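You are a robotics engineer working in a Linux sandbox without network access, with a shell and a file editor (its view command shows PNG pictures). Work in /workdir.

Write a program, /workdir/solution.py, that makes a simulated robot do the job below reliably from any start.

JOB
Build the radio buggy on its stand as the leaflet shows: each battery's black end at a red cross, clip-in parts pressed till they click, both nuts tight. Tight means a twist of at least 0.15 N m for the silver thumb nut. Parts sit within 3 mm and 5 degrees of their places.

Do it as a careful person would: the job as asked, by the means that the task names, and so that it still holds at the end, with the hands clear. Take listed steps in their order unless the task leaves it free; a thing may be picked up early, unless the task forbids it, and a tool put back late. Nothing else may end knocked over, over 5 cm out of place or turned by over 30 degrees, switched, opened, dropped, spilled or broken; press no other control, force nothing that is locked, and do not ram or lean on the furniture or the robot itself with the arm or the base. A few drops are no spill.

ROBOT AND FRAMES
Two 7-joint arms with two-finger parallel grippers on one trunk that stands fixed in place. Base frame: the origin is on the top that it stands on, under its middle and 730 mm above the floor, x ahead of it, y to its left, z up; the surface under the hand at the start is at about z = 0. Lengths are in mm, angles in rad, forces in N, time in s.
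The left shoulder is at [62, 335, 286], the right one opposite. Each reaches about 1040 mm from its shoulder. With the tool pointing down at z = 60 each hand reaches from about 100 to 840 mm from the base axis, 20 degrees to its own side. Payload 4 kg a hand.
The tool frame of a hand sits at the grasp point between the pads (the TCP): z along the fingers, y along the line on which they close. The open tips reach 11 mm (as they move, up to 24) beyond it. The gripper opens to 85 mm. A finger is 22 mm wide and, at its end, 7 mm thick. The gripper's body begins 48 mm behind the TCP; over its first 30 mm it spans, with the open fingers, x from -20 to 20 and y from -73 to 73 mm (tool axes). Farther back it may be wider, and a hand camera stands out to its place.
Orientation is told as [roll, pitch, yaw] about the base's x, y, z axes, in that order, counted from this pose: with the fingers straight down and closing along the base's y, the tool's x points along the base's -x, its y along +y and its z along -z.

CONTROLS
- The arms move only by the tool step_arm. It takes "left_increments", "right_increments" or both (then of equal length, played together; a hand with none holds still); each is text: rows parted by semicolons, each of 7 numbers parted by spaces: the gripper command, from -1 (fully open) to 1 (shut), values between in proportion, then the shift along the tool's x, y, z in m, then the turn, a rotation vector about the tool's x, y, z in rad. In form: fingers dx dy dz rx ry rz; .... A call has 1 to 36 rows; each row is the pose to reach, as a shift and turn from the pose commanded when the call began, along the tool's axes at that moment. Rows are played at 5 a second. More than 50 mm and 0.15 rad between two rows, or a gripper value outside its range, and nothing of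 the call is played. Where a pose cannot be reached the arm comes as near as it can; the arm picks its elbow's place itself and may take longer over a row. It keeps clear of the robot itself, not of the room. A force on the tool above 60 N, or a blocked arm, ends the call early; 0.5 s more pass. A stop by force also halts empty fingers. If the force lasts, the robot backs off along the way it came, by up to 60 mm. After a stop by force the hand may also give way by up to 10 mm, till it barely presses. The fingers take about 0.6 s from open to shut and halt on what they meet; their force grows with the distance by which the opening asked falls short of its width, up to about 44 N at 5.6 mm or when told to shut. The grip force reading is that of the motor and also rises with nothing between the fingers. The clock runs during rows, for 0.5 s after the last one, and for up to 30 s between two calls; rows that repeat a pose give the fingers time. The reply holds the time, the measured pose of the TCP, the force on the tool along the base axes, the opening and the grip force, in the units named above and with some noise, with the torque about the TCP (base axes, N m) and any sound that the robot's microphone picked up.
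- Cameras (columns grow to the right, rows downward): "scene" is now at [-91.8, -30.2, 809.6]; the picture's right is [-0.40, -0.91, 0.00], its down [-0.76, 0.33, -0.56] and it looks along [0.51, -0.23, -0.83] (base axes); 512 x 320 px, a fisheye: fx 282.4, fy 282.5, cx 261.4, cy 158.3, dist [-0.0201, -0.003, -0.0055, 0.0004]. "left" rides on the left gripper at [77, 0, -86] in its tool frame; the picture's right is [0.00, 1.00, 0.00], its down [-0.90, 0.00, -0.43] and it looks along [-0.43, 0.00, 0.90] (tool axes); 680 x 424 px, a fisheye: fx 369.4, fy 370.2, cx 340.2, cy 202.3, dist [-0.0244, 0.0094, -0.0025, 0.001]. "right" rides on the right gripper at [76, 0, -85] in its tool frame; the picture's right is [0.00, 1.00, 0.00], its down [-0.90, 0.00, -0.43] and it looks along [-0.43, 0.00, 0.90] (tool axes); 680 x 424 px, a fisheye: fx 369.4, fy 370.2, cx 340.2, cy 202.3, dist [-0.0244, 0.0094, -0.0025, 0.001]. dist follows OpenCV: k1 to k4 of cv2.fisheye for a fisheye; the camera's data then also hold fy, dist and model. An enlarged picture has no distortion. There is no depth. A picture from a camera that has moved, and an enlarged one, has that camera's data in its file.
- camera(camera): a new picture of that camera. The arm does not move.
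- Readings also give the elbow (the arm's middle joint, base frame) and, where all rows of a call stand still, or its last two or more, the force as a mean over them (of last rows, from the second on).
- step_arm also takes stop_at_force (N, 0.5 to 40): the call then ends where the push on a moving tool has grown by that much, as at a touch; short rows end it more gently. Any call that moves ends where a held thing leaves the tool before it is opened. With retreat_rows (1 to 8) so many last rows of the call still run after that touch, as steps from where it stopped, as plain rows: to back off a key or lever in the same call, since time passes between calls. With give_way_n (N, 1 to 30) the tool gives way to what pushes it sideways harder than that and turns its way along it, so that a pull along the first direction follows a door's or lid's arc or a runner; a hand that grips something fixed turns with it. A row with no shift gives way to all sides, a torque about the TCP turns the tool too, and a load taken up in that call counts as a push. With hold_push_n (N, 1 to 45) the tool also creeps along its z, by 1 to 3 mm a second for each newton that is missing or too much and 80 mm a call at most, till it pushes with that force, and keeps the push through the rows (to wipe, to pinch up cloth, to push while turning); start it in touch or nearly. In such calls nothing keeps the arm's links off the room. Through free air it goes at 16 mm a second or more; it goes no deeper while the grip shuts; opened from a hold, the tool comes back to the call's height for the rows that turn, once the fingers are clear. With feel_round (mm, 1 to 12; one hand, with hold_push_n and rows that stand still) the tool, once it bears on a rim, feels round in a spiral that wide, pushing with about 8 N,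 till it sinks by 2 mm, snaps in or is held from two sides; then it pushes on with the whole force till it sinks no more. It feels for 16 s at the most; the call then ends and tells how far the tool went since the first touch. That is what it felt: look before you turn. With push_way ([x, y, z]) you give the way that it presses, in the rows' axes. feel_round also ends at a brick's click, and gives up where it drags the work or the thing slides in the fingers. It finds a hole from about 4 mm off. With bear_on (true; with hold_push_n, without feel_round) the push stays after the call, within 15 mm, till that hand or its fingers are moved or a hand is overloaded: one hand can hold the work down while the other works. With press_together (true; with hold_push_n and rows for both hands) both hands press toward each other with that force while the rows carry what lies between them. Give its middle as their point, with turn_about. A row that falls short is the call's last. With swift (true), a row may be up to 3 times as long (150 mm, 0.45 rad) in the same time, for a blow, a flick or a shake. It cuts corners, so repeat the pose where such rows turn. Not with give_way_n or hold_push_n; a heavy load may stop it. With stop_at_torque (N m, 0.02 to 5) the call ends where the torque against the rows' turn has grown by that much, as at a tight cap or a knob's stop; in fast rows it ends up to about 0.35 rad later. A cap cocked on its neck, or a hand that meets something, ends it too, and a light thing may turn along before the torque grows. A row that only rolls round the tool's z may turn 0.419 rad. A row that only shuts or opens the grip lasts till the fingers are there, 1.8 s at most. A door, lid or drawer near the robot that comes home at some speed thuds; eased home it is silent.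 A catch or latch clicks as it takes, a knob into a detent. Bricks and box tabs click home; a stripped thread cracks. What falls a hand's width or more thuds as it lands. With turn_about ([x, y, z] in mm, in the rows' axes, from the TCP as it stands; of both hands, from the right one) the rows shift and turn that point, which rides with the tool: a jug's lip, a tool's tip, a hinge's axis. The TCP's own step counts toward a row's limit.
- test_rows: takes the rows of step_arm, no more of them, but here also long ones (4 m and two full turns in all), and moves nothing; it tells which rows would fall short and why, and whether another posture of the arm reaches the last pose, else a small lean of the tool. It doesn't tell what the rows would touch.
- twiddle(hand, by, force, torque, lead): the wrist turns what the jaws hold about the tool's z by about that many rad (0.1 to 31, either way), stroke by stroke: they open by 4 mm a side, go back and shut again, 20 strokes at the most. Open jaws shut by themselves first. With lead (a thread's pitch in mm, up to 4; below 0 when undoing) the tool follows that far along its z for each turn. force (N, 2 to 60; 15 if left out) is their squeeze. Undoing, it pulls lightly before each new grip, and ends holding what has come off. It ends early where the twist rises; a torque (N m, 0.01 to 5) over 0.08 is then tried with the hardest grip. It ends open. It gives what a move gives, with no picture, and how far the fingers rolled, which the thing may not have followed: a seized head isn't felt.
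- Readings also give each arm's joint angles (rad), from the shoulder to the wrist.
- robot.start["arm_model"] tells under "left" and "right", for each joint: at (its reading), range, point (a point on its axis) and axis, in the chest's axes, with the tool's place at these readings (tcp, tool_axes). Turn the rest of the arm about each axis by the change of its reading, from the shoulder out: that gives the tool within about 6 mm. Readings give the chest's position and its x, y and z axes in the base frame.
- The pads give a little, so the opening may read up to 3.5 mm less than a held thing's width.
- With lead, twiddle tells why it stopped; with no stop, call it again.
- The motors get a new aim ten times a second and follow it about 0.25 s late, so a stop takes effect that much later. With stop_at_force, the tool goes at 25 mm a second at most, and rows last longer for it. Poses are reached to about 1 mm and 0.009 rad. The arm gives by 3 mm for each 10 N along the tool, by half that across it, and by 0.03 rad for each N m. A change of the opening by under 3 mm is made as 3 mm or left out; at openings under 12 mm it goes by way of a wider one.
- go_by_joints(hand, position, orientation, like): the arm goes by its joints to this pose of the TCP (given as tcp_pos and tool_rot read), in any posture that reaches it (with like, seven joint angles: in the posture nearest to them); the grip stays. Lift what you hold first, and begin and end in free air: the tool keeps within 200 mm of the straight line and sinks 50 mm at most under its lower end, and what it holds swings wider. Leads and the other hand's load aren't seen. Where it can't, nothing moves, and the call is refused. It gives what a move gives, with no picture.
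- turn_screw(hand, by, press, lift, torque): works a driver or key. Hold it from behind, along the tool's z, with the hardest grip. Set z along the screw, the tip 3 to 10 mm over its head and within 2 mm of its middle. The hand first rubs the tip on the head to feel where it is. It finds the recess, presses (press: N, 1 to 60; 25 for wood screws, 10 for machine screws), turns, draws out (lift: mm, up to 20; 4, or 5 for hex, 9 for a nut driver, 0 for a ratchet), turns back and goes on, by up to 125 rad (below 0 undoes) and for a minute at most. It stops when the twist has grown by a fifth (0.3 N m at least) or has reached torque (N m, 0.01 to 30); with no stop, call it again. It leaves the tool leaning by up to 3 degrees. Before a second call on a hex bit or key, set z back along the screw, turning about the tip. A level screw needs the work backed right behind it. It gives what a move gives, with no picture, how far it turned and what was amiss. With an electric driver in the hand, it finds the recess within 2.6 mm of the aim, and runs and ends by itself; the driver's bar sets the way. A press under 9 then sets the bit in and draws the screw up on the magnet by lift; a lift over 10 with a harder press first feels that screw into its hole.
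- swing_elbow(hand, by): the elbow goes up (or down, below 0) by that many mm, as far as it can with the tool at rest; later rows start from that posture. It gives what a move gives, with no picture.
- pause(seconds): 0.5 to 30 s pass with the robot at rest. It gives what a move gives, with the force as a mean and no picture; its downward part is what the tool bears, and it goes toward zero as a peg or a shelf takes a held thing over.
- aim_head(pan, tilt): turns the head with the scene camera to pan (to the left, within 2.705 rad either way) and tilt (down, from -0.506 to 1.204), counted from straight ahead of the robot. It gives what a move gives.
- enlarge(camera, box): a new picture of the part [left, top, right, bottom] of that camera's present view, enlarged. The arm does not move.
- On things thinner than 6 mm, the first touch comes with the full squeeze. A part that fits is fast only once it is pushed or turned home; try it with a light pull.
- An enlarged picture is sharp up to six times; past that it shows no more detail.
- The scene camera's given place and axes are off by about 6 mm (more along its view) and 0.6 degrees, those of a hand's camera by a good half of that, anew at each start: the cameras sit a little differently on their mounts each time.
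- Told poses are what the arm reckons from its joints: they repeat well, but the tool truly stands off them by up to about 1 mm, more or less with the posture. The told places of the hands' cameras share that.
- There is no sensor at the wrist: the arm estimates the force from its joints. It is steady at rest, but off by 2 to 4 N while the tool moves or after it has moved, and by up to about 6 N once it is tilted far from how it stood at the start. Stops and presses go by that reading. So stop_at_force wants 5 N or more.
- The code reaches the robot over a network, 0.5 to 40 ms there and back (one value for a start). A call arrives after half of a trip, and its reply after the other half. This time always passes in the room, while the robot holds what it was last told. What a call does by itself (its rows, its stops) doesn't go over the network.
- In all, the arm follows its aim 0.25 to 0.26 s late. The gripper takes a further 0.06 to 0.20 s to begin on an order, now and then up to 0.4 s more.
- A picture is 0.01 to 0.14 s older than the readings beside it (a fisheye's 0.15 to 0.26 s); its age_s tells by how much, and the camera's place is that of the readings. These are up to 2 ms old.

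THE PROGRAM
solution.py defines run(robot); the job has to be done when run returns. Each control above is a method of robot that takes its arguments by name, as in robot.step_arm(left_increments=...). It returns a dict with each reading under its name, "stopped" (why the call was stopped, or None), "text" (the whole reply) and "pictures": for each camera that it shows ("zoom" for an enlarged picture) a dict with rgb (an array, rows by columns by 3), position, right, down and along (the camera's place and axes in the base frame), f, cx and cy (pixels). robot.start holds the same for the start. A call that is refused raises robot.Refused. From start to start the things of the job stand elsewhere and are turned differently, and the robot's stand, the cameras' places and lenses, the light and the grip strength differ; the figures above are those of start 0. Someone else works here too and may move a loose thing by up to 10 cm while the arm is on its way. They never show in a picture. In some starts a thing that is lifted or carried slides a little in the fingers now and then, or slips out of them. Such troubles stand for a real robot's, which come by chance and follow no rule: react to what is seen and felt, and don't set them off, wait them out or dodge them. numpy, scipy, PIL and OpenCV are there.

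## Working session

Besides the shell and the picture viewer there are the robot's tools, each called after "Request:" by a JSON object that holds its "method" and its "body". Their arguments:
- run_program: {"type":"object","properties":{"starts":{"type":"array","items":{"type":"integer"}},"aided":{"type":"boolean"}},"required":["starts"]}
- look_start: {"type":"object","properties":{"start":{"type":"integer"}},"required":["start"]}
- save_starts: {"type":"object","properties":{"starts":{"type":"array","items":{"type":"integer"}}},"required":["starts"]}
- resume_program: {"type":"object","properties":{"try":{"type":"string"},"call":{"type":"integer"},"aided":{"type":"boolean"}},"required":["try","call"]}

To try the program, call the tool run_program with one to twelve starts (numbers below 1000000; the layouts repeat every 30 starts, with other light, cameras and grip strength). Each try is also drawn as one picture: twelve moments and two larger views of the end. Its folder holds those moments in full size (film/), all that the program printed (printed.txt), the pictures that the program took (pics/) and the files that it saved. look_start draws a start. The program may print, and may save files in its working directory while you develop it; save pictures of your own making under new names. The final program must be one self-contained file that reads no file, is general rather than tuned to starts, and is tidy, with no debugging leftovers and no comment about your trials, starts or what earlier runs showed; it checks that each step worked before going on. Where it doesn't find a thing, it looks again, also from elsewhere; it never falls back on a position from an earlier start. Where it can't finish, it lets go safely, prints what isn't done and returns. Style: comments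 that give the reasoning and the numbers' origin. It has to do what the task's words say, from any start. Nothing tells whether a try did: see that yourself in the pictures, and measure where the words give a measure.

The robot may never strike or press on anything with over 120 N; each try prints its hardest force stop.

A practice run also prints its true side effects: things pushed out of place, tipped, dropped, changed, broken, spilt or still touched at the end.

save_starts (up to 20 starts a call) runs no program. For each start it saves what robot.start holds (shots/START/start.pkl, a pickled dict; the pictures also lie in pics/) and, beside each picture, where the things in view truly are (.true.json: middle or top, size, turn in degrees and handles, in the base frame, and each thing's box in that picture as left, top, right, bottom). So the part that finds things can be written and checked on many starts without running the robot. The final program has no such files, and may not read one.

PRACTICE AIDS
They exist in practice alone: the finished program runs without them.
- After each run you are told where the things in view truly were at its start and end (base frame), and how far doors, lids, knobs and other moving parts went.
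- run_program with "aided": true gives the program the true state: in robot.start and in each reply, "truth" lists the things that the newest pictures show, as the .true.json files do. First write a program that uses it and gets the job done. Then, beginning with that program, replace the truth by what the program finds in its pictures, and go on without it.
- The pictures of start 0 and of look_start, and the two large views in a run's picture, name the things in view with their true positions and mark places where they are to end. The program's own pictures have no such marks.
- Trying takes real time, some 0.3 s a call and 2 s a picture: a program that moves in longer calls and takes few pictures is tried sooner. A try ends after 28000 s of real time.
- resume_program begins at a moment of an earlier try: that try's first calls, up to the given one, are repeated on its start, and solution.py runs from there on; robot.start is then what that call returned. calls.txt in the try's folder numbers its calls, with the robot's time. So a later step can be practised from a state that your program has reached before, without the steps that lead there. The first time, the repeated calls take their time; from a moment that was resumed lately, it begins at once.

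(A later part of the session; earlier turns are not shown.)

```bash
cd /workdir && cat src/e_room.py
```

```text
# ---------------------------------------------------------------- keeping clear of things

class Room:
    """Everything that is known to stand about."""

    def __init__(self, hands):
        self.hands = hands
        self.chassis = None
        self.racks, self.parts = [], []
        # Tall things, of which the whole arm has to keep clear: at first the head's pole and the arms' own feet.
        columns = [((-10, 0), 58, 900)] + [(hand.chain.shoulder[:2], 52, 340) for hand in hands]
        self.pole, *self.feet = (Thing(Solid([lathe(2, [(0, r), (top, r)], 'robot', at, 8)]), np.eye(4)) for at, r, top in columns)
        self.furniture = [self.pole]

    @property
    def things(self):
        """The low things on the table."""
        return [thing for thing in (self.chassis, *self.racks, *self.parts) if thing is not None]

    def skin_near(self, point, but=None):
        """Surface points of the low things that a hand working at this point could touch."""
        near = [carry(thing.pose, thing.solid.skin(2)) for thing in self.things
                if thing is not but and np.linalg.norm(thing.middle - point) < 190 + thing.solid.radius]
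        points = np.vstack([np.empty((0, 3)), *near])
        return points[np.linalg.norm(points - point, axis=1) < 220].astype(np.float32)

    def spare(self, hand, joints, gap, load=None, low=True):
        """For each posture, how far arm, hand and load stay from all else; with low false, only from tall things.

        load: a part and the tool's pose in that part's frame.
        """
        tools, balls = hand.balls(joints)
        skin = gripper(gap).skin(14)
        if load:
            skin = np.vstack([skin, carry(inv(load[1]), load[0].solid.skin(8))])
        skin = skin @ tools[:, :3, :3].transpose(0, 2, 1) + tools[:, None, :3, 3]
        least = np.minimum(skin[..., 2].min(1) if low else np.inf, (balls[..., 2] - ARM_RADII).min(1))
        small = [thing for thing in self.things if not load or thing is not load[0]] if low else []
        lowest, highest = skin.min((0, 1)), skin.max((0, 1))
        for thing in (*self.furniture, *self.feet, *small):
            corners = thing.outline(60)
            if (corners.min(0) < highest).all() and (corners.max(0) > lowest).all():
                least = np.minimum(least, thing.clearance(skin.reshape(-1, 3)).reshape(len(tools), -1).min(1))
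        for thing in (*self.furniture, self.feet[1 - self.hands.index(hand)]):
            least = np.minimum(least, (thing.clearance(balls.reshape(-1, 3), 120).reshape(len(tools), -1) - ARM_RADII).min(1))
        # The other arm counts as balls too, with two more for its hand.
        other = self.hands[1 - self.hands.index(hand)]
        (tool,), (its_balls,) = other.balls(other.resting)
        its_balls = np.vstack([its_balls, carry(tool, [(0, 0, -50), (30, 0, -115)])])
        its_radii = np.r_[ARM_RADII, 85, 80]
        for points, radii in ((balls, ARM_RADII), (skin[:, ::4], 8)):
            gaps = (cdist(points.reshape(-1, 3), its_balls) - its_radii).min(1).reshape(len(tools), -1) - radii
            least = np.minimum(least, gaps.min(1))
        return least

    def posture(self, hand, poses, gap, load=None, low=False, margin=12, like=None, care=1.0):
        """Joint angles for the first of some nearby poses, all of which can be reached; and a cost for awkwardness."""
        found = []
        for swivel, flipped in itertools.product((0, 0.35, -0.35, 0.7, -0.7), (False, True)):
            joints = list(itertools.takewhile(lambda q: q is not None, (hand.chain.posture(p, swivel, flipped, care) for p in poses)))
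            if len(joints) == len(poses) and np.ptp(joints, axis=0).max() < 0.9:
                cost = 0.7 * abs(swivel) + 0.5 * max(0, abs(joints[0][4]) - 1.3) + 2 * max(0, 0.45 - abs(joints[0][5]))
                found.append((cost + (0 if like is None else np.abs(joints[0] - like).max()), np.array(joints)))
        best = None, np.inf
        for cost, joints in sorted(found, key=lambda item: item[0]):
            if cost < best[1]:
                spare = self.spare(hand, joints, gap, load, low).min()
                cost += max(0, 25 - spare) / 15
                if spare > margin and cost < best[1]:
                    best = joints[0], cost
        return best

    def route(self, hand, goal, load=None):
        """Postures to pass on the way to the goal, as low as is clear: a part that slips then has not far to fall."""
        start, gap = hand.joints, round(hand.gap)
        # Where either end is itself in a tight spot, the way need only be no tighter.
        margin = min(11, self.spare(hand, np.array([start, goal]), gap, load).min() - 1.5)
        known = {}

        def clear(a, b):
            key = a.tobytes(), b.tobytes()
            if key not in known:
                count = 2 + int(np.abs(b - a) @ (60, 60, 40, 50, 25, 30, 12))      # steps of 12 mm or less
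                known[key] = all(self.spare(hand, chunk, gap, load).min() >= margin
                                 for chunk in np.array_split(np.linspace(a, b, count), 1 + count // 20))
            return known[key]

        def reach(like, pose, move):
            return self.posture(hand, [shift(move) @ pose], gap, load, low=True, margin=margin, like=like, care=0.3)[0]

        def ways():
            yield [goal]
            first, last, middle = hand.chain.forward([start, goal, (start + goal) / 2])[0]
            middle[:3, 3] = (first[:3, 3] + last[:3, 3]) / 2
            top = max(first[2, 3], last[2, 3])
            for rise in (0, 25, 55, 95, 150, 220):
                up, over, down = (reach(like, pose, Z * (top + rise - pose[2, 3]))
                                  for like, pose in ((start, first), ((start + goal) / 2, middle), (goal, last)))
                yield from ([up, goal], [down, goal], [up, down, goal], [up, over, down, goal])
            ends = (start, first), (goal, last)
            # Walls and the leaflet are got round by way of the open middle of the table.
            for height, (x, y) in itertools.product((150, 280), itertools.product((330, 230, 420), (0, 200, -200))):
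                up, down = (reach(like, pose, Z * max(0, height - 60 - pose[2, 3])) for like, pose in ends)
                a, b = (reach(like, pose, (x, y, height) - pose[:3, 3]) for like, pose in ends)
                yield from ([a, b, goal], [up, a, b, down, goal], [up, a, b, goal], [a, b, down, goal])
            yield grown()

        def grown():
            """Two trees of clear moves that grow from both ends, towards random postures, until they meet."""
            dice, trees = np.random.default_rng(0), ([[start]], [[goal]])
            for k in range(1500):
                aim = np.clip(start + dice.random() * (goal - start) + dice.normal(0, 0.6, 7), *(0.93 * hand.chain.limit.T))
                tips = []
                for tree in trees[::1 if k % 2 else -1]:
                    path = min(tree, key=lambda path: np.linalg.norm(path[-1] - aim))
                    far = np.linalg.norm(aim - path[-1])
                    step = aim if tips and clear(path[-1], aim) else path[-1] + (aim - path[-1]) * min(1, 0.35 / far)
                    if not clear(path[-1], step):
                        break
                    tree.append(path + [step])
                    if step is aim:
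                        return straightened(trees[0][-1] + trees[1][-1][-2::-1])
                    aim = step
                    tips.append(step)
            return [None]

        def straightened(path):
            furthest = next(k for k in range(len(path) - 1, 0, -1) if k == 1 or clear(path[0], path[k]))
            return [path[furthest]] + (straightened(path[furthest:]) if furthest < len(path) - 1 else [])

        for way in ways():
            if all(q is not None for q in way) and all(clear(a, b) for a, b in zip([start, *way], way)):
                return way
        raise Trouble(f'the {hand.name} arm has no clear way')

    def travel(self, hand, goal, load=None):
        for joints in self.route(hand, goal, load):
            if np.abs(joints - hand.joints).max() > 0.02:
                hand.go(joints)

    def parking(self, hand):
        """A posture out of the other arm's way: drawn in, on its own side, and as far out as the walls allow."""
        side = np.sign(hand.chain.shoulder[1])
        for y in (480, 420, 360, 300, 260):
            pose = shift(340, side * y, 270) @ turn(Z * side * 2.4) @ TOOL_DOWN
            joints = hand.chain.posture(pose)
            if self.spare(hand, joints, FULL_GAP).min() > 25:
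                break
        return joints

    def make_way(self, hand):
        """Parks the other arm."""
        other = self.hands[1 - self.hands.index(hand)]
        if np.abs(other.joints - other.resting).max() > 0.1:
            self.travel(other, other.resting)


# ---------------------------------------------------------------- choosing a grip

BACK_OFF = 55       # the hand stops this far before a part to look at it
LET_GO = 4          # how much the jaws open to let go; they do not make changes under 3 mm
STEEPEST = 1.15     # leaning further than this, the wrist's housings come down on the table


def lean(pose):
    return np.arccos(np.clip(-pose[2, 2], -1, 1))


@functools.cache
def grips(kind):
    """Ways to hold a kind of part: the hold, the tool's pose with the tips at the patch's near edge, and the patch seen from there."""
    out = []
    for hold in kind.holds:
        patch, closing = hold.patch(kind.solid), np.eye(3)[hold.axis]
        ahead = -Z if hold.axis != 2 else -X
        spins = kind.round_about is not None and abs(kind.round_about @ closing) > 0.9
        for roll, sign in itertools.product(STEPS[:1] if spins else STEPS, BOTH):
            along = turn(closing * roll)[:3, :3] @ ahead
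            pose = frame(np.cross(sign * closing, along), sign * closing, along, patch.mean(0))
            pose = pose @ shift(Z * (carry(inv(pose), patch)[:, 2].min() - 0.5 - tip_reach(hold.width)))
            out.append((hold, pose, carry(inv(pose), patch)[:, ::2] - (0, tip_reach(hold.width))))
    return out


def free_depth(tool, points, gaps, margin, table=True):
    """How far the hand can come forward from this pose without touching the points or the table."""
    local, least = carry(inv(tool), points).astype(np.float32), np.inf
    for gap in gaps:
        solid = gripper(min(FULL_GAP, gap))
        least = min(least, solid.advance(local, margin))
        if table:
            least = min(least, (carry(tool, solid.corners)[:, 2].min() - 1.5) / -tool[2, 2])
    return least


class Plan:
    """Which hand takes a part how, and the pose in which it lets go of it."""

    def __init__(self, cost, hand, hold, grip, start, goal, opening):
        self.cost, self.hand, self.hold, self.opening = cost, hand, hold, opening
        self.grip, self.start, self.goal = grip, start, goal     # the tool in the part's frame; the part's two poses


def plan_move(room, part, starts, goals, hands, now=None):
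    """The best plan that takes the part, without a change of grip, from one of the starts to one of the goals; or None.

    now: the joint angles of a hand that already stands before the part and had better stay there.
    """
    kind, ways = part.kind, grips(part.kind)
    ends = [pose @ twin for pose in (*starts, *goals) for twin in kind.twins]
    first_goal = len(starts) * len(kind.twins)

    @functools.cache
    def skin(point):
        return room.skin_near(np.array(point), but=part)

    @functools.cache
    def own_depth(g, side):
        hold, pose, patch = ways[g]
        under = patch[np.abs(patch[:, 0] - side) < 10.5, 1]
        free = free_depth(pose @ shift(side * X), kind.solid.skin(2), (hold.width + 1.5, hold.width + 14), 0.4, table=False)
        return min(free, under.max() + 1.5, under.min() + 26)

    @functools.cache
    def depth_at(g, side, k, opening):
        hold, pose, _ = ways[g]
        points = skin(tuple(carry(ends[k], kind.solid.middle).round(-1)))
        # A part is found to a millimetre, but is put down more exactly.
        return free_depth(ends[k] @ pose @ shift(side * X), points, (hold.gap, hold.width + opening), 1.5 if k < first_goal else 0.8)

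    def covered(g, side, depth):
        hold, _, patch = ways[g]
        return ((np.abs(patch[:, 0] - side) < 10.5) & (patch[:, 1] < depth)).sum() / hold.enough

    @functools.cache
    def arm_at(hand, g, side, k):
        hold, pose, _ = ways[g]
        tool = ends[k] @ pose @ shift(side, 0, own_depth(g, side) if covered(g, side, np.inf) else 0)
        poses = [tool @ shift(-BACK_OFF * Z), tool, shift(40 * Z) @ tool]
        return room.posture(hand, poses, min(FULL_GAP, round(hold.width) + 14))

    # Upright hands and grips near the part's middle come first: they are the surest.
    options = []
    for g, (hold, pose, patch) in enumerate(ways):
        upright = [(k, lean(end @ pose)) for k, end in enumerate(ends) if lean(end @ pose) < STEEPEST]
        pairs = [(a, b, 0.8 * first ** 2 + 1.6 * second ** 2)
                 for (a, first), (b, second) in itertools.product(upright, upright) if a < first_goal <= b]
        centre = carry(inv(pose), kind.solid.middle)[0]
        for side in range(2 * int(patch[:, 0].min() / 2) - 8, int(patch[:, 0].max()) + 9, 2) if pairs else ():
            if covered(g, side, np.inf) > 0.55 and abs(side - centre) < 45:
                options += [(cost + abs(side - centre) / 30, g, side, a, b) for a, b, cost in pairs]
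    best = None
    for base, g, side, a, b in sorted(options):
        if best and base >= best.cost - 0.25:
            break
        hold, pose, _ = ways[g]
        depth = own_depth(g, side)
        if covered(g, side, depth) < 0.55 or covered(g, side, min(depth, depth_at(g, side, b, LET_GO))) < 0.55:
            continue
        for opening, crowded in ((14, 0), (7, 0.5)):
            deepest = min(depth, depth_at(g, side, b, LET_GO), depth_at(g, side, a, opening))
            share = covered(g, side, deepest)
            cost = base + crowded + 4 * max(0, 1 - share)
            if share < 0.55 or (best and cost >= best.cost):
                continue
            if covered(g, side, deepest - 1.5) > 1.1:
                deepest -= 1.5
            for hand in hands:
                (taking, first), (leaving, second) = (arm_at(hand, g, 8 * round(side / 8), k) for k in (a, b))
                if taking is None or leaving is None:
                    continue
                total = cost + first + second + 0.04 * np.abs(leaving - taking).max()
                if now is not None:
                    total += 0.3 * np.abs(taking - now).max()
                if not best or total < best.cost:
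                    best = Plan(total, hand, hold, pose @ shift(side, 0, deepest), ends[a], ends[b], opening)
    return best


def free_spots(room, part):
    """Places on the open table where the part can be put down for a new grip, the handiest first."""
    middle = room.chassis.middle
    spots = np.array(list(itertools.product(range(180, 481, 20), middle[1] + np.arange(-340, 341, 20), [5])))
    others = [thing for thing in (*room.things, *room.furniture) if thing is not part]
    spare = np.min([thing.clearance(spots) for thing in others], axis=0) - part.solid.radius
    cost = np.linalg.norm(spots - middle, axis=1) / 150 + np.abs(spots[:, 1]) / 400 - np.minimum(spare, 70) / 30
    chosen = []
    for k in np.argsort(cost):
        if spare[k] > 20 and all(np.linalg.norm(spots[k, :2] - spot[:2]) > 110 for spot in chosen):
            chosen.append(spots[k] * (1, 1, 0))
    return chosen[:4]


def plan_stopover(room, part, goal):
    """The first move for a part that no single grip brings to its goal: onto the open table, turned more handily."""
    kind, hands, fallback = part.kind, room.hands, None
    down = -part.pose[2, :3]
    for spot, rest in itertools.product(free_spots(room, part), kind.rests):
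        stops = [shift(spot) @ turn(Z * yaw) @ rest for yaw in STEPS]
        there = plan_move(room, part, [part.pose], stops, hands)
        if there is None:
            continue
        # If two moves will not do either, laying it on another face at least leads on.
        if fallback is None and all(down @ (twin[:3, :3].T @ -rest[2, :3]) < 0.9 for twin in kind.twins):
            fallback = there
        for _ in range(4):
            onward = plan_move(room, part, stops, [goal], hands)
            if onward is None:
                break
            there = plan_move(room, part, [part.pose], [onward.start], hands)
            if there is not None:
                return there
            stops = [stop for stop in stops if all(apart(stop @ twin, onward.start)[1] > 0.3 for twin in kind.twins)]
    return fallback
```

```bash
cd /workdir && cat src/g_work.py tools/main_aided.py tools/dev.py tools/truth.py tools/mk.sh tools/shown.py tools/lg.sh
```

```text
# ---------------------------------------------------------------- the work

class Step:
    """A part's place in the chassis' frame.

    entry: the height over that place from which it has to be well in line. let_go: the height at which the
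    fingers leave it, where there is no room for them further down. top: where to press it, in its own frame.
    """

    def __init__(self, kind, place, entry, let_go=0, top=None, push=()):
        self.kind, self.place, self.entry, self.let_go, self.top, self.push = kind, shift(place), entry, let_go, top, push


P = (8, 14, 20, 28)
LEAFLET_STEPS = [
    Step(MOTOR, (-66, -6.5, 13), 4, push=P),
    Step(REAR_AXLE, (AXLES[0], 0, 13), 10),
    Step(COVER, (-76, 0, 0), 25, top=(0, 0, 29), push=P),
    Step(FRONT_AXLE, (AXLES[1], 0, 13), 9),
    Step(CLAMP, (AXLES[1], 0, 0), 6, top=(0, 0, 23), push=P),
    *(Step(BATTERY, (-8, y, 7), 12, let_go=3.5 if y else 9.5, top=(0, 0, 7)) for y in BAYS),
    Step(BUMPER, (110, 0, 0), 11, top=(0, 0, 14), push=P),
    Step(RECEIVER, (38, 0, 0), 5, top=(0, 0, 17), push=P),
    Step(BODY, (0, 0, 32), 16, push=P[:2]),
    *(Step(NUT, (x, 0, 34.5), 14) for x in POSTS),
    Step(AERIAL, (-76, 13, 35.6), 9, push=P),
    Step(WING, (-110.4, 0, 0), 35, top=(0, 0, 59.7), push=P),
]


def lying_doubt(part, shift_, turn_):
    """How a part that lies on a level surface may be off."""
    spins = part.kind.round_about is not None and abs(part.pose[2, :3] @ part.kind.round_about) > 0.9
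    return shift_, shift_, 0.3, 0.004, 0.004, 0.001 if spins else turn_


class Builder:
    def __init__(self, robot):
        self.session = Session(robot)
        self.hands = [Hand(self.session, name) for name in ('left', 'right')]
        self.room = Room(self.hands)

    # ------------------------------------------------------------ cameras

    def park(self):
        for hand in self.hands:
            joints = self.room.parking(hand)
            self.room.travel(hand, joints)
            hand.resting = joints

    def calibrate(self, hand):
        """Finds how the hand's camera truly sits, and the chassis with it, by looking at that from several sides."""
        room, chassis, shots = self.room, self.room.chassis, []
        room.make_way(hand)
        side = np.sign(hand.chain.shoulder[1])
        for bearing, tilt, distance in ((0, 0.45, 230), (-1.5, 0.6, 200), (-3.0, 0.45, 170), (-2.3, 0.2, 240), (1.2, 0.45, 200),
                                        (-0.8, 0.5, 180), (2.3, 0.45, 220)):
            pose = hand.pose_to_see(chassis.pose[:3, 3], side * bearing, tilt, distance)
            joints, _ = room.posture(hand, [pose], FULL_GAP, low=True, like=hand.joints)
            if joints is None or len(shots) == 4:
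                continue
            room.travel(hand, joints)
            view = hand.look(chassis.outline())
            seen = Thing(CHASSIS, chassis.pose)
            support = fit([view], seen, room.things[1:], (8, 8, 8, 0.02, 0.02, 0.03), (10, 5, 2.5, 1.2, 0.6))
            note('calibrate', hand.name, support, seen.pose[:3, 3], view=view, things=[seen])
            if support > 0.5:
                shots.append((view.told, inv(view.pose) @ seen.pose))
                hand.mount.offset, chassis.pose = solve_mount(shots, chassis.pose)
        note('mount', hand.mount.offset[:3, 3], np.degrees(rotvec(hand.mount.offset)), chassis.pose[:3, 3], np.degrees(rotvec(chassis.pose)))
        if len(shots) < 3:
            raise Trouble('the chassis cannot be made out')

    # ------------------------------------------------------------ taking

    def plan(self, part, goal, now=None):
        """The next move that brings the part to its goal, and whether it is the last."""
        room = self.room
        plan = now and plan_move(room, part, [part.pose], [goal], [now], now.joints)
        plan = plan or plan_move(room, part, [part.pose], [goal], self.hands)
        if plan is not None:
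            return plan, True
        plan = plan_stopover(room, part, goal)
        if plan is None:
            raise Trouble(f'there is no way to grip the {part.kind.name}')
        return plan, False

    def approach(self, part, plan):
        """Brings the hand before the part and looks at it; tells whether the plan still holds."""
        room, hand = self.room, plan.hand
        room.make_way(hand)
        part.pose = plan.start
        gap = min(FULL_GAP, plan.hold.width + plan.opening)
        tool = part.pose @ plan.grip
        joints, _ = room.posture(hand, [tool @ shift(-BACK_OFF * Z), tool, shift(40 * Z) @ tool], round(gap), margin=6, care=0.3)
        if joints is None:
            raise Trouble('out of reach')
        hand.set_gap(gap)
        room.travel(hand, joints)
        self.look_round(hand, part)
        distance, angle = apart(part.pose @ plan.grip, tool)
        tool = part.pose @ plan.grip
        room_left = free_depth(tool, room.skin_near(tool[:3, 3], but=part), (round(plan.hold.gap), round(gap)), 0.7)
        note('approach', distance, angle, room_left)
        return distance < 20 and angle < 0.2 and room_left > -0.5

    def grasp(self, part, plan):
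        hand = plan.hand
        tool = part.pose @ plan.grip
        hand.slide(tool @ shift(-28 * Z))
        if hand.feel(tool, 12, speed=25):
            hand.slide(tool @ shift(-BACK_OFF * Z))
            raise Trouble('the fingers met something')
        hand.set_gap(0)
        note('grasp', hand.gap, plan.hold.width, (inv(tool) @ hand.pose)[:3, 3], hand.read('ft_force'))
        if not plan.hold.gap - 4 < hand.gap < plan.hold.width + 1.5:
            raise Trouble(f'the fingers missed the {part.kind.name}')
        plan.grip = inv(part.pose) @ hand.pose
        hand.slide(shift(40 * Z) @ hand.pose)
        self.check_grip(part, plan, [hand.look(carry(hand.pose @ inv(plan.grip), part.solid.corners))])

    def check_grip(self, part, plan, views):
        """Measures how the part sits in the fingers."""
        hand = plan.hand
        if hand.gap < plan.hold.gap - 4:
            raise Trouble(f'the {part.kind.name} has slipped out')
        held = Thing(part.solid, hand.pose @ inv(plan.grip))
        if plan.hold.squash:
            held.solid = Solid(moved(np.diag(1 + np.eye(4)[plan.hold.axis] * (hand.gap / plan.hold.width - 1)), part.solid.pieces))
        spins = part.kind.round_about is not None and abs(part.kind.round_about[plan.hold.axis]) > 0.9
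        support = fit(views, held, [t for t in self.room.things if t is not part], (1.0, 0.4, 1.0, 0.01, 0.001 if spins else 0.05, 0.01), axes=hand.pose)
        part.pose = held.pose
        change = inv(hand.pose) @ part.pose @ plan.grip
        note('in hand', support, carry(change, carry(inv(plan.grip), part.solid.middle)) - carry(inv(plan.grip), part.solid.middle),
             np.degrees(rotvec(change)), view=views[0], things=[held])
        plan.grip = inv(part.pose) @ hand.pose

    # ------------------------------------------------------------ putting

    def carry_over(self, part, plan, height):
        hand, load = plan.hand, (part, plan.grip)
        tool = plan.goal @ plan.grip
        joints, _ = self.room.posture(hand, [shift(height * Z) @ tool, tool], round(hand.gap), load, margin=6, care=0.3)
        if joints is None:
            raise Trouble('out of reach')
        self.room.travel(hand, joints, load)

    def let_go(self, part, plan):
        hand = plan.hand
        part.pose = hand.pose @ inv(plan.grip)
        hand.set_gap(plan.hold.width + LET_GO)
        hand.slide(hand.pose @ shift(-BACK_OFF * Z), speed=80)

    def put_down(self, part, plan):
        hand = plan.hand
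        self.carry_over(part, plan, 25)
        self.check_grip(part, plan, [hand.look(carry(hand.pose @ inv(plan.grip), part.solid.corners))])
        hand.slide(shift(5 * Z) @ plan.goal @ plan.grip)
        hand.feel(shift(-0.3 * Z) @ plan.goal @ plan.grip, 6)
        self.let_go(part, plan)
        part.pose = plan.goal

    def line_up(self, part, plan, step):
        """Holds the part just over its place; returns the tool's pose that seats it.

        Part and chassis are measured in one picture, so the errors of arm and camera drop out.
        """
        room, hand = self.room, plan.hand
        place = shift(-step.let_go * Z) @ inv(room.chassis.pose) @ plan.goal
        seen = Thing(CHASSIS, room.chassis.pose)
        for height in (8, 5, 5):
            hand.slide(shift((step.entry + height) * Z) @ seen.pose @ place @ plan.grip)
            part.pose = hand.pose @ inv(plan.grip)
            views = [hand.look(np.vstack([part.outline(5), Thing(part.solid, seen.pose @ place).outline(25)]))]
            self.check_grip(part, plan, views)
            seen.pose = room.chassis.pose
            support = fit(views, seen, room.things[1:], (1.5, 1.5, 0.7, 0.002, 0.002, 0.004))
            goal = seen.pose @ place
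            off = part.pose[:3, 3] - goal[:3, 3]
            note('line up', support, (inv(room.chassis.pose) @ seen.pose)[:3, 3], off, np.degrees(rotvec(part.pose @ inv(goal))), view=views[0], things=[seen, part])
            if np.linalg.norm(off[:2]) < 2.5 and apart(part.pose, goal)[1] < 0.012 + 0.3 / part.solid.radius:
                break
        # Small turns are not followed well, so the rest of the way is a pure shift.
        return frame(*hand.aim[:3, :3].T, hand.pose[:3, 3] - off)

    def put_in(self, part, plan, step):
        hand = plan.hand
        self.carry_over(part, plan, step.entry + 22 - step.let_go)
        tool = self.line_up(part, plan, step)
        hand.slide(shift((step.entry + 2) * Z) @ tool)
        hand.feel(shift((step.let_go - 1.5) * Z) @ tool, 8)
        note('down', hand.pose[:3, 3] - tool[:3, 3], hand.read('ft_force'), hand.read('wrist_torque'))
        if step.push:
            for f in step.push:
                hand.play([hand.aim] * 6, hold_push_n=f, push_way=(-hand.pose[2, :3]).tolist())
                note('pushed', f, hand.pose[:3, 3] - tool[:3, 3], hand.read('ft_force'))
            hand.play([shift(0.25 * f * Z) @ hand.aim] * 2)
            note('eased', hand.pose[:3, 3] - tool[:3, 3], hand.read('ft_force'))
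        return tool

    def press(self, part, top, force, like):
        """Presses on the part with shut fingers; returns the replies."""
        room, point = self.room, carry(part.pose, top)
        skin, found = room.skin_near(point, but=part), []
        for hand, yaw in itertools.product(self.hands, STEPS[::2] + np.arctan2(part.pose[1, 0], part.pose[0, 0])):
            tool = shift(point + tip_reach(0) * Z) @ turn(Z * yaw) @ TOOL_DOWN
            free = free_depth(tool, skin, [0], 1.0)
            if free > 0.5:
                joints, cost = room.posture(hand, [shift(25 * Z) @ tool, tool], 0, like=hand.joints)
                found.append((cost + (hand is not like) * 5 - min(free, 5) / 3, len(found), hand, joints, tool))
        _, _, hand, joints, tool = min(found)
        room.make_way(hand)
        hand.set_gap(0)
        room.travel(hand, joints)
        hand.feel(shift(-3 * Z) @ tool, 6, speed=25)
        note('touch', hand.pose[:3, 3] - tool[:3, 3], hand.read('ft_force'))
        for f in force:
            hand.play([hand.aim] * 6, hold_push_n=f)
            note('pressed', f, hand.pose[:3, 3] - tool[:3, 3], hand.read('ft_force'))
        hand.slide(shift(45 * Z) @ tool)
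        return hand

    def bring(self, part, step):
        """Takes the part, by way of the table if need be, and sets it into its place; it is still held."""
        goal = shift(step.let_go * Z) @ self.room.chassis.pose @ step.place
        before = None
        for _ in range(8):
            plan, last = self.plan(part, goal, before)
            note('plan', part.kind.name, plan.hand.name, plan.cost, last, lean(plan.start @ plan.grip), lean(plan.goal @ plan.grip))
            before = plan.hand
            if not self.approach(part, plan):
                continue
            self.grasp(part, plan)
            if last:
                return plan, self.put_in(part, plan, step)
            self.put_down(part, plan)
            before = None
        raise Trouble(f'the {part.kind.name} cannot be brought to its place')

def truth_of(b): 
    T = b.session.robot.last['truth']
    return T if isinstance(T, list) else T['things']
def aided_survey(b):
    S = b.session
    S.call('aim_head', pan=0, tilt=1.1)
    T = []
    for k, (u, v) in enumerate(itertools.product((60, 160, 260, 360), (60, 160))):
        view = S.enlarge('scene', (u - 10, v - 10, u + 110, v + 110))
        keep('tile%d' % k, view, truth=truth_of(b)); T += truth_of(b)
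    for p in S.robot.start['truth'] if isinstance(S.robot.start['truth'], list) else S.robot.start['truth']['things']: T.append(p)
    truth_room(b.room, T)
    print(len(b.room.parts), 'parts')
def look_round(self, hand, part):
    view = hand.look(part.outline(25))
    near = [truth_part(t) for t in truth_of(self) if truth_kind(t['name']) is part.kind]
    before = part.pose
    if near:
        t = min(near, key=lambda t: np.linalg.norm(t.middle - part.middle))
        if np.linalg.norm(t.middle - part.middle) > 4: note('MOVED', t.middle - part.middle); part.pose = min((t.pose @ w for w in part.kind.twins), key=lambda p: apart(p, part.pose)[1])
    support = fit([view], part, self.room.things, lying_doubt(part, 3, 0.05))
    note('look', part.kind.name, support, part.pose[:3, 3] - before[:3, 3], np.degrees(rotvec(part.pose @ inv(before))), view=view, things=[part])
Builder.look_round = look_round
def placed(b, hand, part, step):
    view = hand.look(part.outline(20)); seen = Part(part.kind, part.pose); ch = Thing(CHASSIS, b.room.chassis.pose)
    fit([view], ch, b.room.things[1:], (1.5, 1.5, 0.7, 0.002, 0.002, 0.004))
    s = fit([view], seen, [t for t in b.room.things if t is not part], (2, 2, 2, .05, .05, .05))
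    note('placed', s, carry(inv(ch.pose), seen.pose[:3, 3]) - step.place[:3, 3], np.degrees(rotvec(seen.pose @ inv(part.pose))), view=view, things=[seen, ch])
def run(robot):
    try:
        if STATE is None:
            b = Builder(Counting(robot)); DEV.room = b.room
            aided_survey(b); b.park()
            for hand in b.hands: b.calibrate(hand)
            checkpoint(b, '0'); first = 0
        else:
            b = restore(robot, STATE); first = int(STATE['tag'])
        for k, step in list(enumerate(LEAFLET_STEPS))[first:first + COUNT]:
            part = [p for p in b.room.parts if p.kind is step.kind and not p.fitted][0]
            plan, tool = b.bring(part, step)
            hand = plan.hand
            if step.kind is NUT:
                for _ in range(6):
                    r = b.session.call('twiddle', hand=hand.name, by=31, force=15, torque=0.25, lead=0.8)
                    hand.aim = hand.pose
                    note('twiddled', hand.pose[:3, 3] - tool[:3, 3], hand.gap, hand.read('ft_force'), hand.read('wrist_torque'), hand.joints, view=hand.look(part.outline(15)))
                    if 'twist' in r['text']: break
            b.let_go(part, plan)
            part.pose = shift(-step.let_go * Z) @ plan.goal; part.fitted = True
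            placed(b, hand, part, step)
            if step.top is not None:
                part.pose = min((part.pose @ t for t in part.kind.twins), key=lambda p: apart(p, b.room.chassis.pose)[1])
                hand = b.press(part, step.top, (15, 35), hand)
                placed(b, hand, part, step)
            checkpoint(b, str(k + 1))
    except Exception:
        log(traceback.format_exc()); print(traceback.format_exc()[-150:])
COUNT = 1


import json, pickle, base64, zlib, time, traceback
np.set_printoptions(suppress=True, precision=2, linewidth=200)
KINDS_BY_NAME = {k.name: k for k in (MOTOR, REAR_AXLE, FRONT_AXLE, COVER, CLAMP, BATTERY, BUMPER, RECEIVER, BODY, NUT, WING, AERIAL)}
class DEV: calls = 0; notes = 0; clock = 0; robot = None; quiet = False
def keep(name, view, hand=None, **extra):
    cv2.imwrite(name + '.png', view.rgb[..., ::-1])
    T = view.told
    d = dict(position=T[:3, 3].tolist(), right=T[:3, 0].tolist(), down=T[:3, 1].tolist(), along=T[:3, 2].tolist(), f=view.told_f,
             cx=view.centre[0] + 0.5, cy=view.centre[1] + 0.5, mount=view.mount.offset.tolist(), **extra)
    if hand is not None: d.update(arm=hand.name, tool=hand.pose.tolist(), gap=hand.gap)
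    json.dump(d, open(name + '.json', 'w'))
def odd(r):
    known = ('time_s', 'left_', 'right_', 'chest', 'head pan', 'left joints allow', 'right joints allow')
    return ' | '.join(l for l in r['text'].split('\n') if l.strip() and not l.startswith(known))
def log(text):
    with open('log.txt', 'a') as f: f.write(text + '\n')
def solid_name(s):
    for k, v in globals().items():
        if v is s: return k
        if isinstance(v, Kind) and v.solid is s: return k + '.solid'
    return s.pieces
def note(*items, view=None, things=()):
    text = ' '.join('%.2f' % i if isinstance(i, (float, np.floating)) else str(i) for i in items)
    if view is not None:
        name = 'n%04d' % DEV.calls
        DEV.notes += 1
        cover = [(t.solid.pieces, t.pose) for t in view.cover]
        pickle.dump(dict(jpg=cv2.imencode('.png', view.rgb)[1], told=view.told, f=view.told_f, centre=view.centre, mount=view.mount.offset, cover=cover,
                         things=[(solid_name(t.solid), t.pose) for t in things], room=[(solid_name(t.solid), t.pose) for t in DEV.room.things], text=text), open(name + '_%d.pkl' % DEV.notes, 'wb'))
    log('%4d %6.1f  %s' % (DEV.calls, DEV.clock, text))
class Counting:
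    def __init__(self, robot, start=None): self._r = robot; self.start = start or robot.start; self.Refused = robot.Refused; self.last = robot.start
    def __getattr__(self, name):
        def call(**a):
            try: r = getattr(self._r, name)(**a)
            except self.Refused as e:
                h = a.get('hand', 'left'); log('REFUSED %s %s %s from %s %s' % (name, e, {k: np.round(v, 2) if isinstance(v, list) else str(v)[:80] for k, v in a.items()}, DEV.room.hands[0].session.reading[h + '_tcp_pos'], DEV.room.hands[0].session.reading[h + '_joint angles'])); raise
            DEV.calls += 1; DEV.clock = r.get('time_s', DEV.clock); self.last = r
            if name != 'enlarge' and (odd(r) or r.get('stopped')): log('%4d %6.1f    <%s> %s' % (DEV.calls, DEV.clock, name, odd(r)[:400]))
            return r
        return call
def checkpoint(b, tag, **extra):
    b.session.call('pause', seconds=0.5)
    room = b.room
    state = dict(calls=DEV.calls, tag=tag, start=b.session.robot.start, hands=[(h.mount.offset, h.asked_gap, h.resting) for h in b.hands],
                 chassis=room.chassis.pose, racks=[(solid_name(t.solid), t.pose) for t in room.racks], furniture=[(solid_name(t.solid), t.pose) for t in room.furniture[1:]],
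                 parts=[(p.kind.name, p.pose, p.fitted) for p in room.parts], **extra)
    pickle.dump(state, open('state_%s.pkl' % tag, 'wb'))
    log('CHECKPOINT %s call %d cpu %.0f' % (tag, DEV.calls, time.process_time()))
def unname(s): return eval(s) if isinstance(s, str) else Solid(s)
def restore(robot, state):
    b = Builder(Counting(robot, state['start'])); b.session.reading = robot.start; DEV.calls = state['calls']; room = DEV.room = b.room
    for h, (m, g, r) in zip(b.hands, state['hands']): h.mount.offset, h.asked_gap, h.resting = m, g, r; h.aim = h.pose
    room.chassis = Thing(CHASSIS, state['chassis']); room.racks = [Thing(unname(s), p) for s, p in state['racks']]
    room.furniture += [Thing(unname(s), p) for s, p in state['furniture']]
    for n, p, f in state['parts']: room.parts.append(Part(KINDS_BY_NAME[n], p)); room.parts[-1].fitted = f
    return b
def truth_kind(name):
    return {'geared rear axle': REAR_AXLE, 'plain front axle': FRONT_AXLE, 'buggy body': BODY, 'toy motor': MOTOR, 'gearbox cover': COVER, 'axle clamp': CLAMP,
            'orange battery': BATTERY, 'radio receiver': RECEIVER, 'buggy bumper': BUMPER, 'silver thumb nut': NUT, 'buggy aerial': AERIAL, 'buggy wing': WING}.get(name)
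def truth_part(t):
    k = truth_kind(t['name']); yaw = np.radians(t['yaw']); R = np.eye(4)
    if k is MOTOR: yaw -= np.pi / 2; R = turn(Y * np.pi / 2)
    if k is WING: R = turn(-Y * np.radians(t['tilt']))
    return Part(k, shift(t['centre']) @ turn(Z * yaw) @ R @ shift(-k.solid.middle))
def truth_room(room, T):
    T = list({(t['name'], *t['centre']): t for t in T}.values())
    room.parts = [truth_part(t) for t in T if truth_kind(t['name'])]
    yc = [t['centre'][1] for t in T if t['name'] == 'buggy aerial'][0] + 295
    room.chassis = Thing(CHASSIS, shift(310, yc, DECK) @ turn(-Z * np.pi / 2))
    room.racks = [Thing(BATTERY_RACK, shift(440, yc + 251, 0)), Thing(AERIAL_RACK, shift(450, yc - 295, 0))]
    l = [t for t in T if t['name'] == 'buggy leaflet'][0]
    room.furniture += [Thing(LEAFLET, shift(*l['centre'][:2], 0) @ turn(Z * np.radians(l['yaw'] + 90)) @ shift(-96.5, 0, 0)),
        Thing(Solid([box((-300, 900), (yc + 580, yc + 900), (0, 1200), 'robot')]), np.eye(4)),
        Thing(Solid([box((735, 900), (-1200, 1200), (0, 1200), 'robot')]), np.eye(4)),
        Thing(Solid([box((670, 900), (-1200, yc - 250), (170, 270), 'robot')]), np.eye(4))]
#!/bin/bash
# mk.sh [dev main file [state.pkl]]: library + dev helpers + main -> solution.py
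cd /workdir
if [ -n "$1" ]; then
  cat src/[a-y]_*.py tools/dev.py tools/truth.py > solution.py
  if [ -n "$2" ]; then python3 -c "
import sys,zlib,base64,pickle
d=open('$2','rb').read(); print('STATE = pickle.loads(zlib.decompress(base64.b64decode(%r)))'%base64.b64encode(zlib.compress(d))); print('resume at call',pickle.loads(d)['calls'],file=sys.stderr)" >> solution.py; else echo "STATE = None" >> solution.py; fi
  cat "$1" >> solution.py
else cat src/*.py > solution.py; fi
python3 -m py_compile solution.py && rm -rf __pycache__
"""shown.py run [calls...]: sheet of noted views with model edges"""
exec(open('/workdir/tools/meas.py').read())
def unname(s): return eval(s) if isinstance(s, str) else Solid(s)
def load_note(f):
    d=pickle.load(open(f,'rb')); T=d['told']; m=Mount(); m.offset=d['mount']
    v=View(dict(rgb=cv2.imdecode(d['jpg'],1),position=T[:3,3],right=T[:3,0],along=T[:3,2],f=d['f'],cx=d['centre'][0]+.5,cy=d['centre'][1]+.5),m)
    v.cover=[Thing(Solid(p),T) for p,T in d['cover']]
    v.things=[Thing(unname(s),T) for s,T in d['things']]
    v.room=[Thing(unname(s),T) for s,T in d['room']]
    v.others=[t for t in v.room if not any(t.solid is u.solid and np.linalg.norm(t.middle-u.middle)<12 for u in v.things)]
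    v.text=d['text']; return v
def notes(run,calls):
    fs=sorted(glob.glob('/workdir/runs/%s*/n[0-9]*.pkl'%run),key=lambda f:[int(x) for x in f.split('/n')[-1][:-4].split('_')])
    by={int(f.split('/n')[-1][:4]):f for f in fs}
    return [by[c] for c in (calls or by)]
if __name__=='__main__' and sys.argv[0].endswith('shown.py'):
    a=sys.argv[2:]; raw='raw' in a; a=[int(x) for x in a if x!='raw']
    ims=[]
    for f in notes(sys.argv[1],a):
        v=load_note(f); im=overlay(v,[] if raw else v.things,others=v.others)
        cv2.putText(im,f.split('/n')[-1][:4]+' '+v.text[:22],(5,22),0,0.7,(0,255,255),2); ims.append(im)
    n=len(ims); cols=1 if n==1 else 2 if n<=4 else 3 if n<=9 else 4 if n<=16 else 6
    sheet(ims,cols,sc=min(1,2.2/cols))
#!/bin/bash
grep -v -E "went|calibrate|REFUSED" /workdir/runs/$1*/log.txt | sed -e 's/stopped in row \([0-9]*\) (.* hand): the force on the tool changed by as much as was asked.*/FORCE STOP/' -e 's/  */ /g' | cut -c1-${2:-170}
```

View /workdir/start0/pics/000_scene.png

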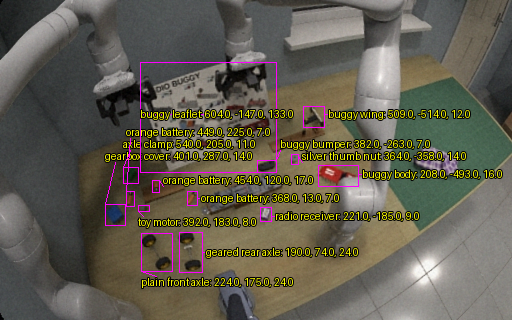

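```bash
cd /workdir && sed -i 's/^COUNT = 1/COUNT = 3/' tools/main_aided.py && tools/mk.sh tools/main_aided.py runs/021_start0/state_12.pkl && cat tools/meas.py && tools/lg.sh 021 300 && ls runs/021_start0 | head -50
```

```text
import sys, json, glob, pickle
import numpy as np, cv2
np.set_printoptions(suppress=True, precision=2, linewidth=200)
exec(''.join(open('/workdir/src/'+f).read() for f in ('a_geom.py','b_models.py','c_vision.py')))
def load(f, mount=None):
    p=json.load(open(f[:-4]+'.json')); p['rgb']=cv2.imread(f)[...,::-1].copy()
    v=View(p,mount); v.name=f; v.meta=p; return v
def overlay(view, things, gain=1.0, s=1, others=()):
    im=np.clip(255*(view.rgb[...,::-1]/255.*gain)**0.75,0,255).astype('uint8')
    im=cv2.resize(im,None,fx=s,fy=s,interpolation=cv2.INTER_CUBIC)
    for t in things:
        e=Edges(view,t,[o for o in [*things,*others] if o is not t],1,count=1500)
        if not e.count: continue
        m,w=e.match(np.zeros(e.count),0.3)
        for p,ww in zip(e.pixels,w):
            x,y=np.round((p+0.5)*s-0.5).astype(int)
            if 0<=y<im.shape[0] and 0<=x<im.shape[1]: im[y,x]=(0,255,0) if ww>0.5 else (255,0,255)
    return im
def sheet(ims, cols, out='/workdir/view/a.png', sc=1):
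    ims=[cv2.resize(i,None,fx=sc,fy=sc,interpolation=cv2.INTER_AREA) if sc!=1 else i for i in ims]
    h=max(i.shape[0] for i in ims); w=max(i.shape[1] for i in ims)
    M=np.zeros((h*((len(ims)+cols-1)//cols),w*cols,3),'uint8')
    for k,i in enumerate(ims): M[(k//cols)*h:(k//cols)*h+i.shape[0],(k%cols)*w:(k%cols)*w+i.shape[1]]=i
    cv2.imwrite(out,M)
def bundle(items, mounts=(), reaches=(3,1.5,1,0.6,0.6), psig=1.0, vsig=0.0, lens=0.01, verbose=True):
    """items: list of dict(build, params, pose, views, doubt); fits params, poses, mounts (+ per view shift)"""
    for it in items: it.setdefault('p0',dict(it['params'])); it.setdefault('pose0',it['pose'].copy())
    views=list({id(v):v for it in items for v in it['views']}.values())
    for v in views: v.told0=getattr(v,'told0',v.told.copy())
    for rnd,reach in enumerate(reaches):
        n=7*len(mounts)+3*len(views); idx=[]
        for it in items: idx.append(n); n+=6+len(it['params'])
        sig=np.ones(n); pull=np.zeros(n); terms=[]
        for k,m in enumerate(mounts):
            sig[7*k:7*k+7]=[5,5,8,.01,.01,.01,lens]; pull[7*k:7*k+7]=-np.r_[m.offset[:3,3],rotvec(m.offset),m.lens-1]
        for k,v in enumerate(views):
            o=7*len(mounts)+3*k; sig[o:o+3]=max(vsig,1e-3); pull[o:o+3]=v.told0[:3,3]-v.told[:3,3]
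        for it,i in zip(items,idx):
            P=it['params']; solid=Solid(it['build'](**P)); th=Thing(solid,it['pose']); it['thing']=th
            dV=[np.vstack([c for c,_ in it['build'](**{**P,k:P[k]+1e-3})])-solid.corners for k in P]
            sig[i:i+6]=it['doubt']; pull[i:i+6]=np.r_[it['pose0'][:3,3]-th.pose[:3,3],rotvec(it['pose0']@inv(th.pose))]
            sig[i+6:i+6+len(P)]=psig if reach<=1.6 else 1e-3; pull[i+6:i+6+len(P)]=[it['p0'][k]-P[k] for k in P]
            for v in it['views']:
                e=Edges(v,th,it.get('others',[]),reach,count=1200)
                if e.count<10: continue
                J=np.zeros((e.count,n)); J[:,i:i+6]=e.pose_slopes(th.pose[:3,3])
                for k,m in enumerate(mounts):
                    if v.mount is m: J[:,7*k:7*k+7]=e.mount_slopes(v)
                o=7*len(mounts)+3*views.index(v); J[:,o:o+3]=-e.slope
                a=solid.ends[e.edge]
                for k,d in enumerate(dV):
                    dx=(d[a[:,0]]*(1-e.share[:,None])+d[a[:,1]]*e.share[:,None])@th.pose[:3,:3].T/1e-3
                    J[:,i+6+k]=(dx*e.slope).sum(1)
                terms.append((e,J))
        st=solve_edges(terms,np.diag(sig**-2.)/10,pull,reach)
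        for k,m in enumerate(mounts):
            d=st[7*k:7*k+7]; m.offset=m.offset@shift(d[:3])@turn(d[3:6]); m.lens*=1+d[6]
        for k,v in enumerate(views):
            o=7*len(mounts)+3*k; v.told[:3,3]+=st[o:o+3]
        for it,i in zip(items,idx):
            it['pose']=nudged(it['pose'],st[i:i+6]); it['params']={k:v+st[i+6+j] for j,(k,v) in enumerate(it['params'].items())}
            it['thing']=Thing(Solid(it['build'](**it['params'])),it['pose'])
    if verbose:
        for m in mounts: print('mount',m.offset[:3,3],np.degrees(rotvec(m.offset)),round(m.lens,4))
        print('support',np.array([e.support() for e,_ in terms]))
        if vsig: print('view shifts',np.array([v.told[:3,3]-v.told0[:3,3] for v in views]).T)
        for it in items:
            print('pose',it['pose'][:3,3],Rotation.from_matrix(it['pose'][:3,:3]).as_euler('xyz',degrees=True))
            print(', '.join('%s=%.2f'%kv for kv in it['params'].items()))
 372 0.0 plan thumb nut right 0.13 True 0.00 0.00
 376 649.0 look thumb nut 0.74 [-0.12 0. 0.07] [ 0.07 -0.03 0. ]
 376 649.0 approach 0.16 0.00 19.97
 379 653.6 grasp 26.00 25.60 [-0.24 -0.43 0.43] [-0.5 -0.1 -0.5]
 381 654.7 in hand 0.80 [-0.49 -0.4 -0.26] [-0.09 -0.82 -0.04]
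 385 667.2 in hand 0.85 [-0.75 -0.04 1.41] [ 0.1 0.32 -0.02]
 385 667.2 line up 0.95 [-1.59 -0.43 -0.25] [ 0.02 -1.72 20.22] [-0.36 0.27 0.17]
 387 670.7 <step_arm> FORCE STOP
 387 670.7 down [ 0.32 -0.62 4.52] [ 0.2 -0.3 0.6] [-0.07 0.15 0.12]
 388 734.8 <twiddle> fingers rolled: 14.312 | strokes: 6
 389 734.8 twiddled [0.12 0.18 2.92] 38.80 [ 0.6 -0.6 0.4] [ 0.18 -0.02 -0.06] [ 1.65 0.76 1.41 2.17 -0.89 1.04 -3.06]
 390 808.5 <twiddle> fingers rolled: 15.708 | strokes: 6
 391 808.5 twiddled [-0.38 -0.42 3.72] 38.40 [ 2.4 -0.9 -0.4] [0.19 0.25 0.11] [ 1.65 0.75 1.4 2.17 -0.88 1.03 -3.07]
 392 861.1 <twiddle> fingers rolled: 7.854 | strokes: 5 | stopped: the twist at the wrist rose to the torque asked for
 393 861.1 twiddled [ 0.02 -0.52 3.62] 38.40 [0.4 1.5 0. ] [-0.14 0.09 -0.03] [ 1.27 0.43 0.7 2.15 -0.41 0.71 -1.43]
 396 864.1 placed 0.89 [-0.67 0.96 2.53] [-0.33 -0.72 -7.34]
CHECKPOINT 12 call 397 cpu 3
calls.txt
film
film.png
log.txt
n0376_1.pkl
n0381_2.pkl
n0385_3.pkl
n0385_4.pkl
n0389_5.pkl
n0391_6.pkl
n0393_7.pkl
n0396_8.pkl
pics
printed.txt
solution.py
state_12.pklresume at call 397
```

Request:
{"method": "resume_program", "body": {"try": "runs/021_start0", "call": 397, "aided": true}}

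```text
start 0: the program ran to its end; ended at 1215 s after 101 calls; force stops 0; side effects: none; picture: runs/022_start0/film.png
truly, at the start (base frame, mm): geared rear axle middle [190.0, 74.0, 24.0], turned -95.0 degrees; plain front axle middle [224.0, 175.0, 24.0], turned -74.0 degrees; buggy body middle [208.0, -493.0, 16.0], turned 37.0 degrees; toy motor middle [392.0, 183.0, 8.0], turned -114.0 degrees; gearbox cover middle [401.0, 287.0, 14.0], turned 111.0 degrees; axle clamp middle [540.0, 205.0, 11.0], turned -139.0 degrees; orange battery middle [449.0, 225.0, 7.0], turned -21.0 degrees; orange battery middle [454.0, 120.0, 17.0], turned -178.0 degrees; orange battery middle [368.0, 13.0, 7.0], turned -48.0 degrees; radio receiver middle [221.0, -185.0, 9.0], turned 48.0 degrees; buggy bumper middle [382.0, -263.0, 7.0], turned 176.0 degrees; silver thumb nut middle [364.0, -358.0, 14.0], turned 43.0 degrees; silver thumb nut middle [545.0, -434.0, 14.0], turned -92.0 degrees; buggy aerial middle [450.0, -445.0, 58.0], turned -90.0 degrees; buggy wing middle [509.0, -514.0, 12.0], turned 87.0 degrees; buggy leaflet middle [604.0, -147.0, 133.0], turned -88.0 degrees
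truly, at the end (base frame, mm): geared rear axle middle [310.0, -68.0, 45.0], turned -89.0 degrees; plain front axle middle [312.0, -232.0, 45.0], turned 90.0 degrees; buggy body middle [310.0, -160.0, 68.0], turned -90.0 degrees; gearbox cover middle [310.0, -74.0, 47.0], turned -90.0 degrees; axle clamp middle [311.0, -232.0, 44.0], turned -90.0 degrees; buggy bumper middle [311.0, -265.0, 39.0], turned -90.0 degrees; silver thumb nut middle [310.0, -106.0, 81.0], turned -119.0 degrees; silver thumb nut middle [311.0, -210.0, 81.0], turned -125.0 degrees; buggy aerial middle [323.0, -75.0, 114.0], turned -90.0 degrees; buggy wing middle [310.0, -40.0, 65.0], turned 90.0 degrees; buggy chassis middle [310.0, -150.0, 54.0], turned -90.0 degrees; buggy leaflet middle [604.0, -147.0, 133.0], turned -88.0 degrees
```

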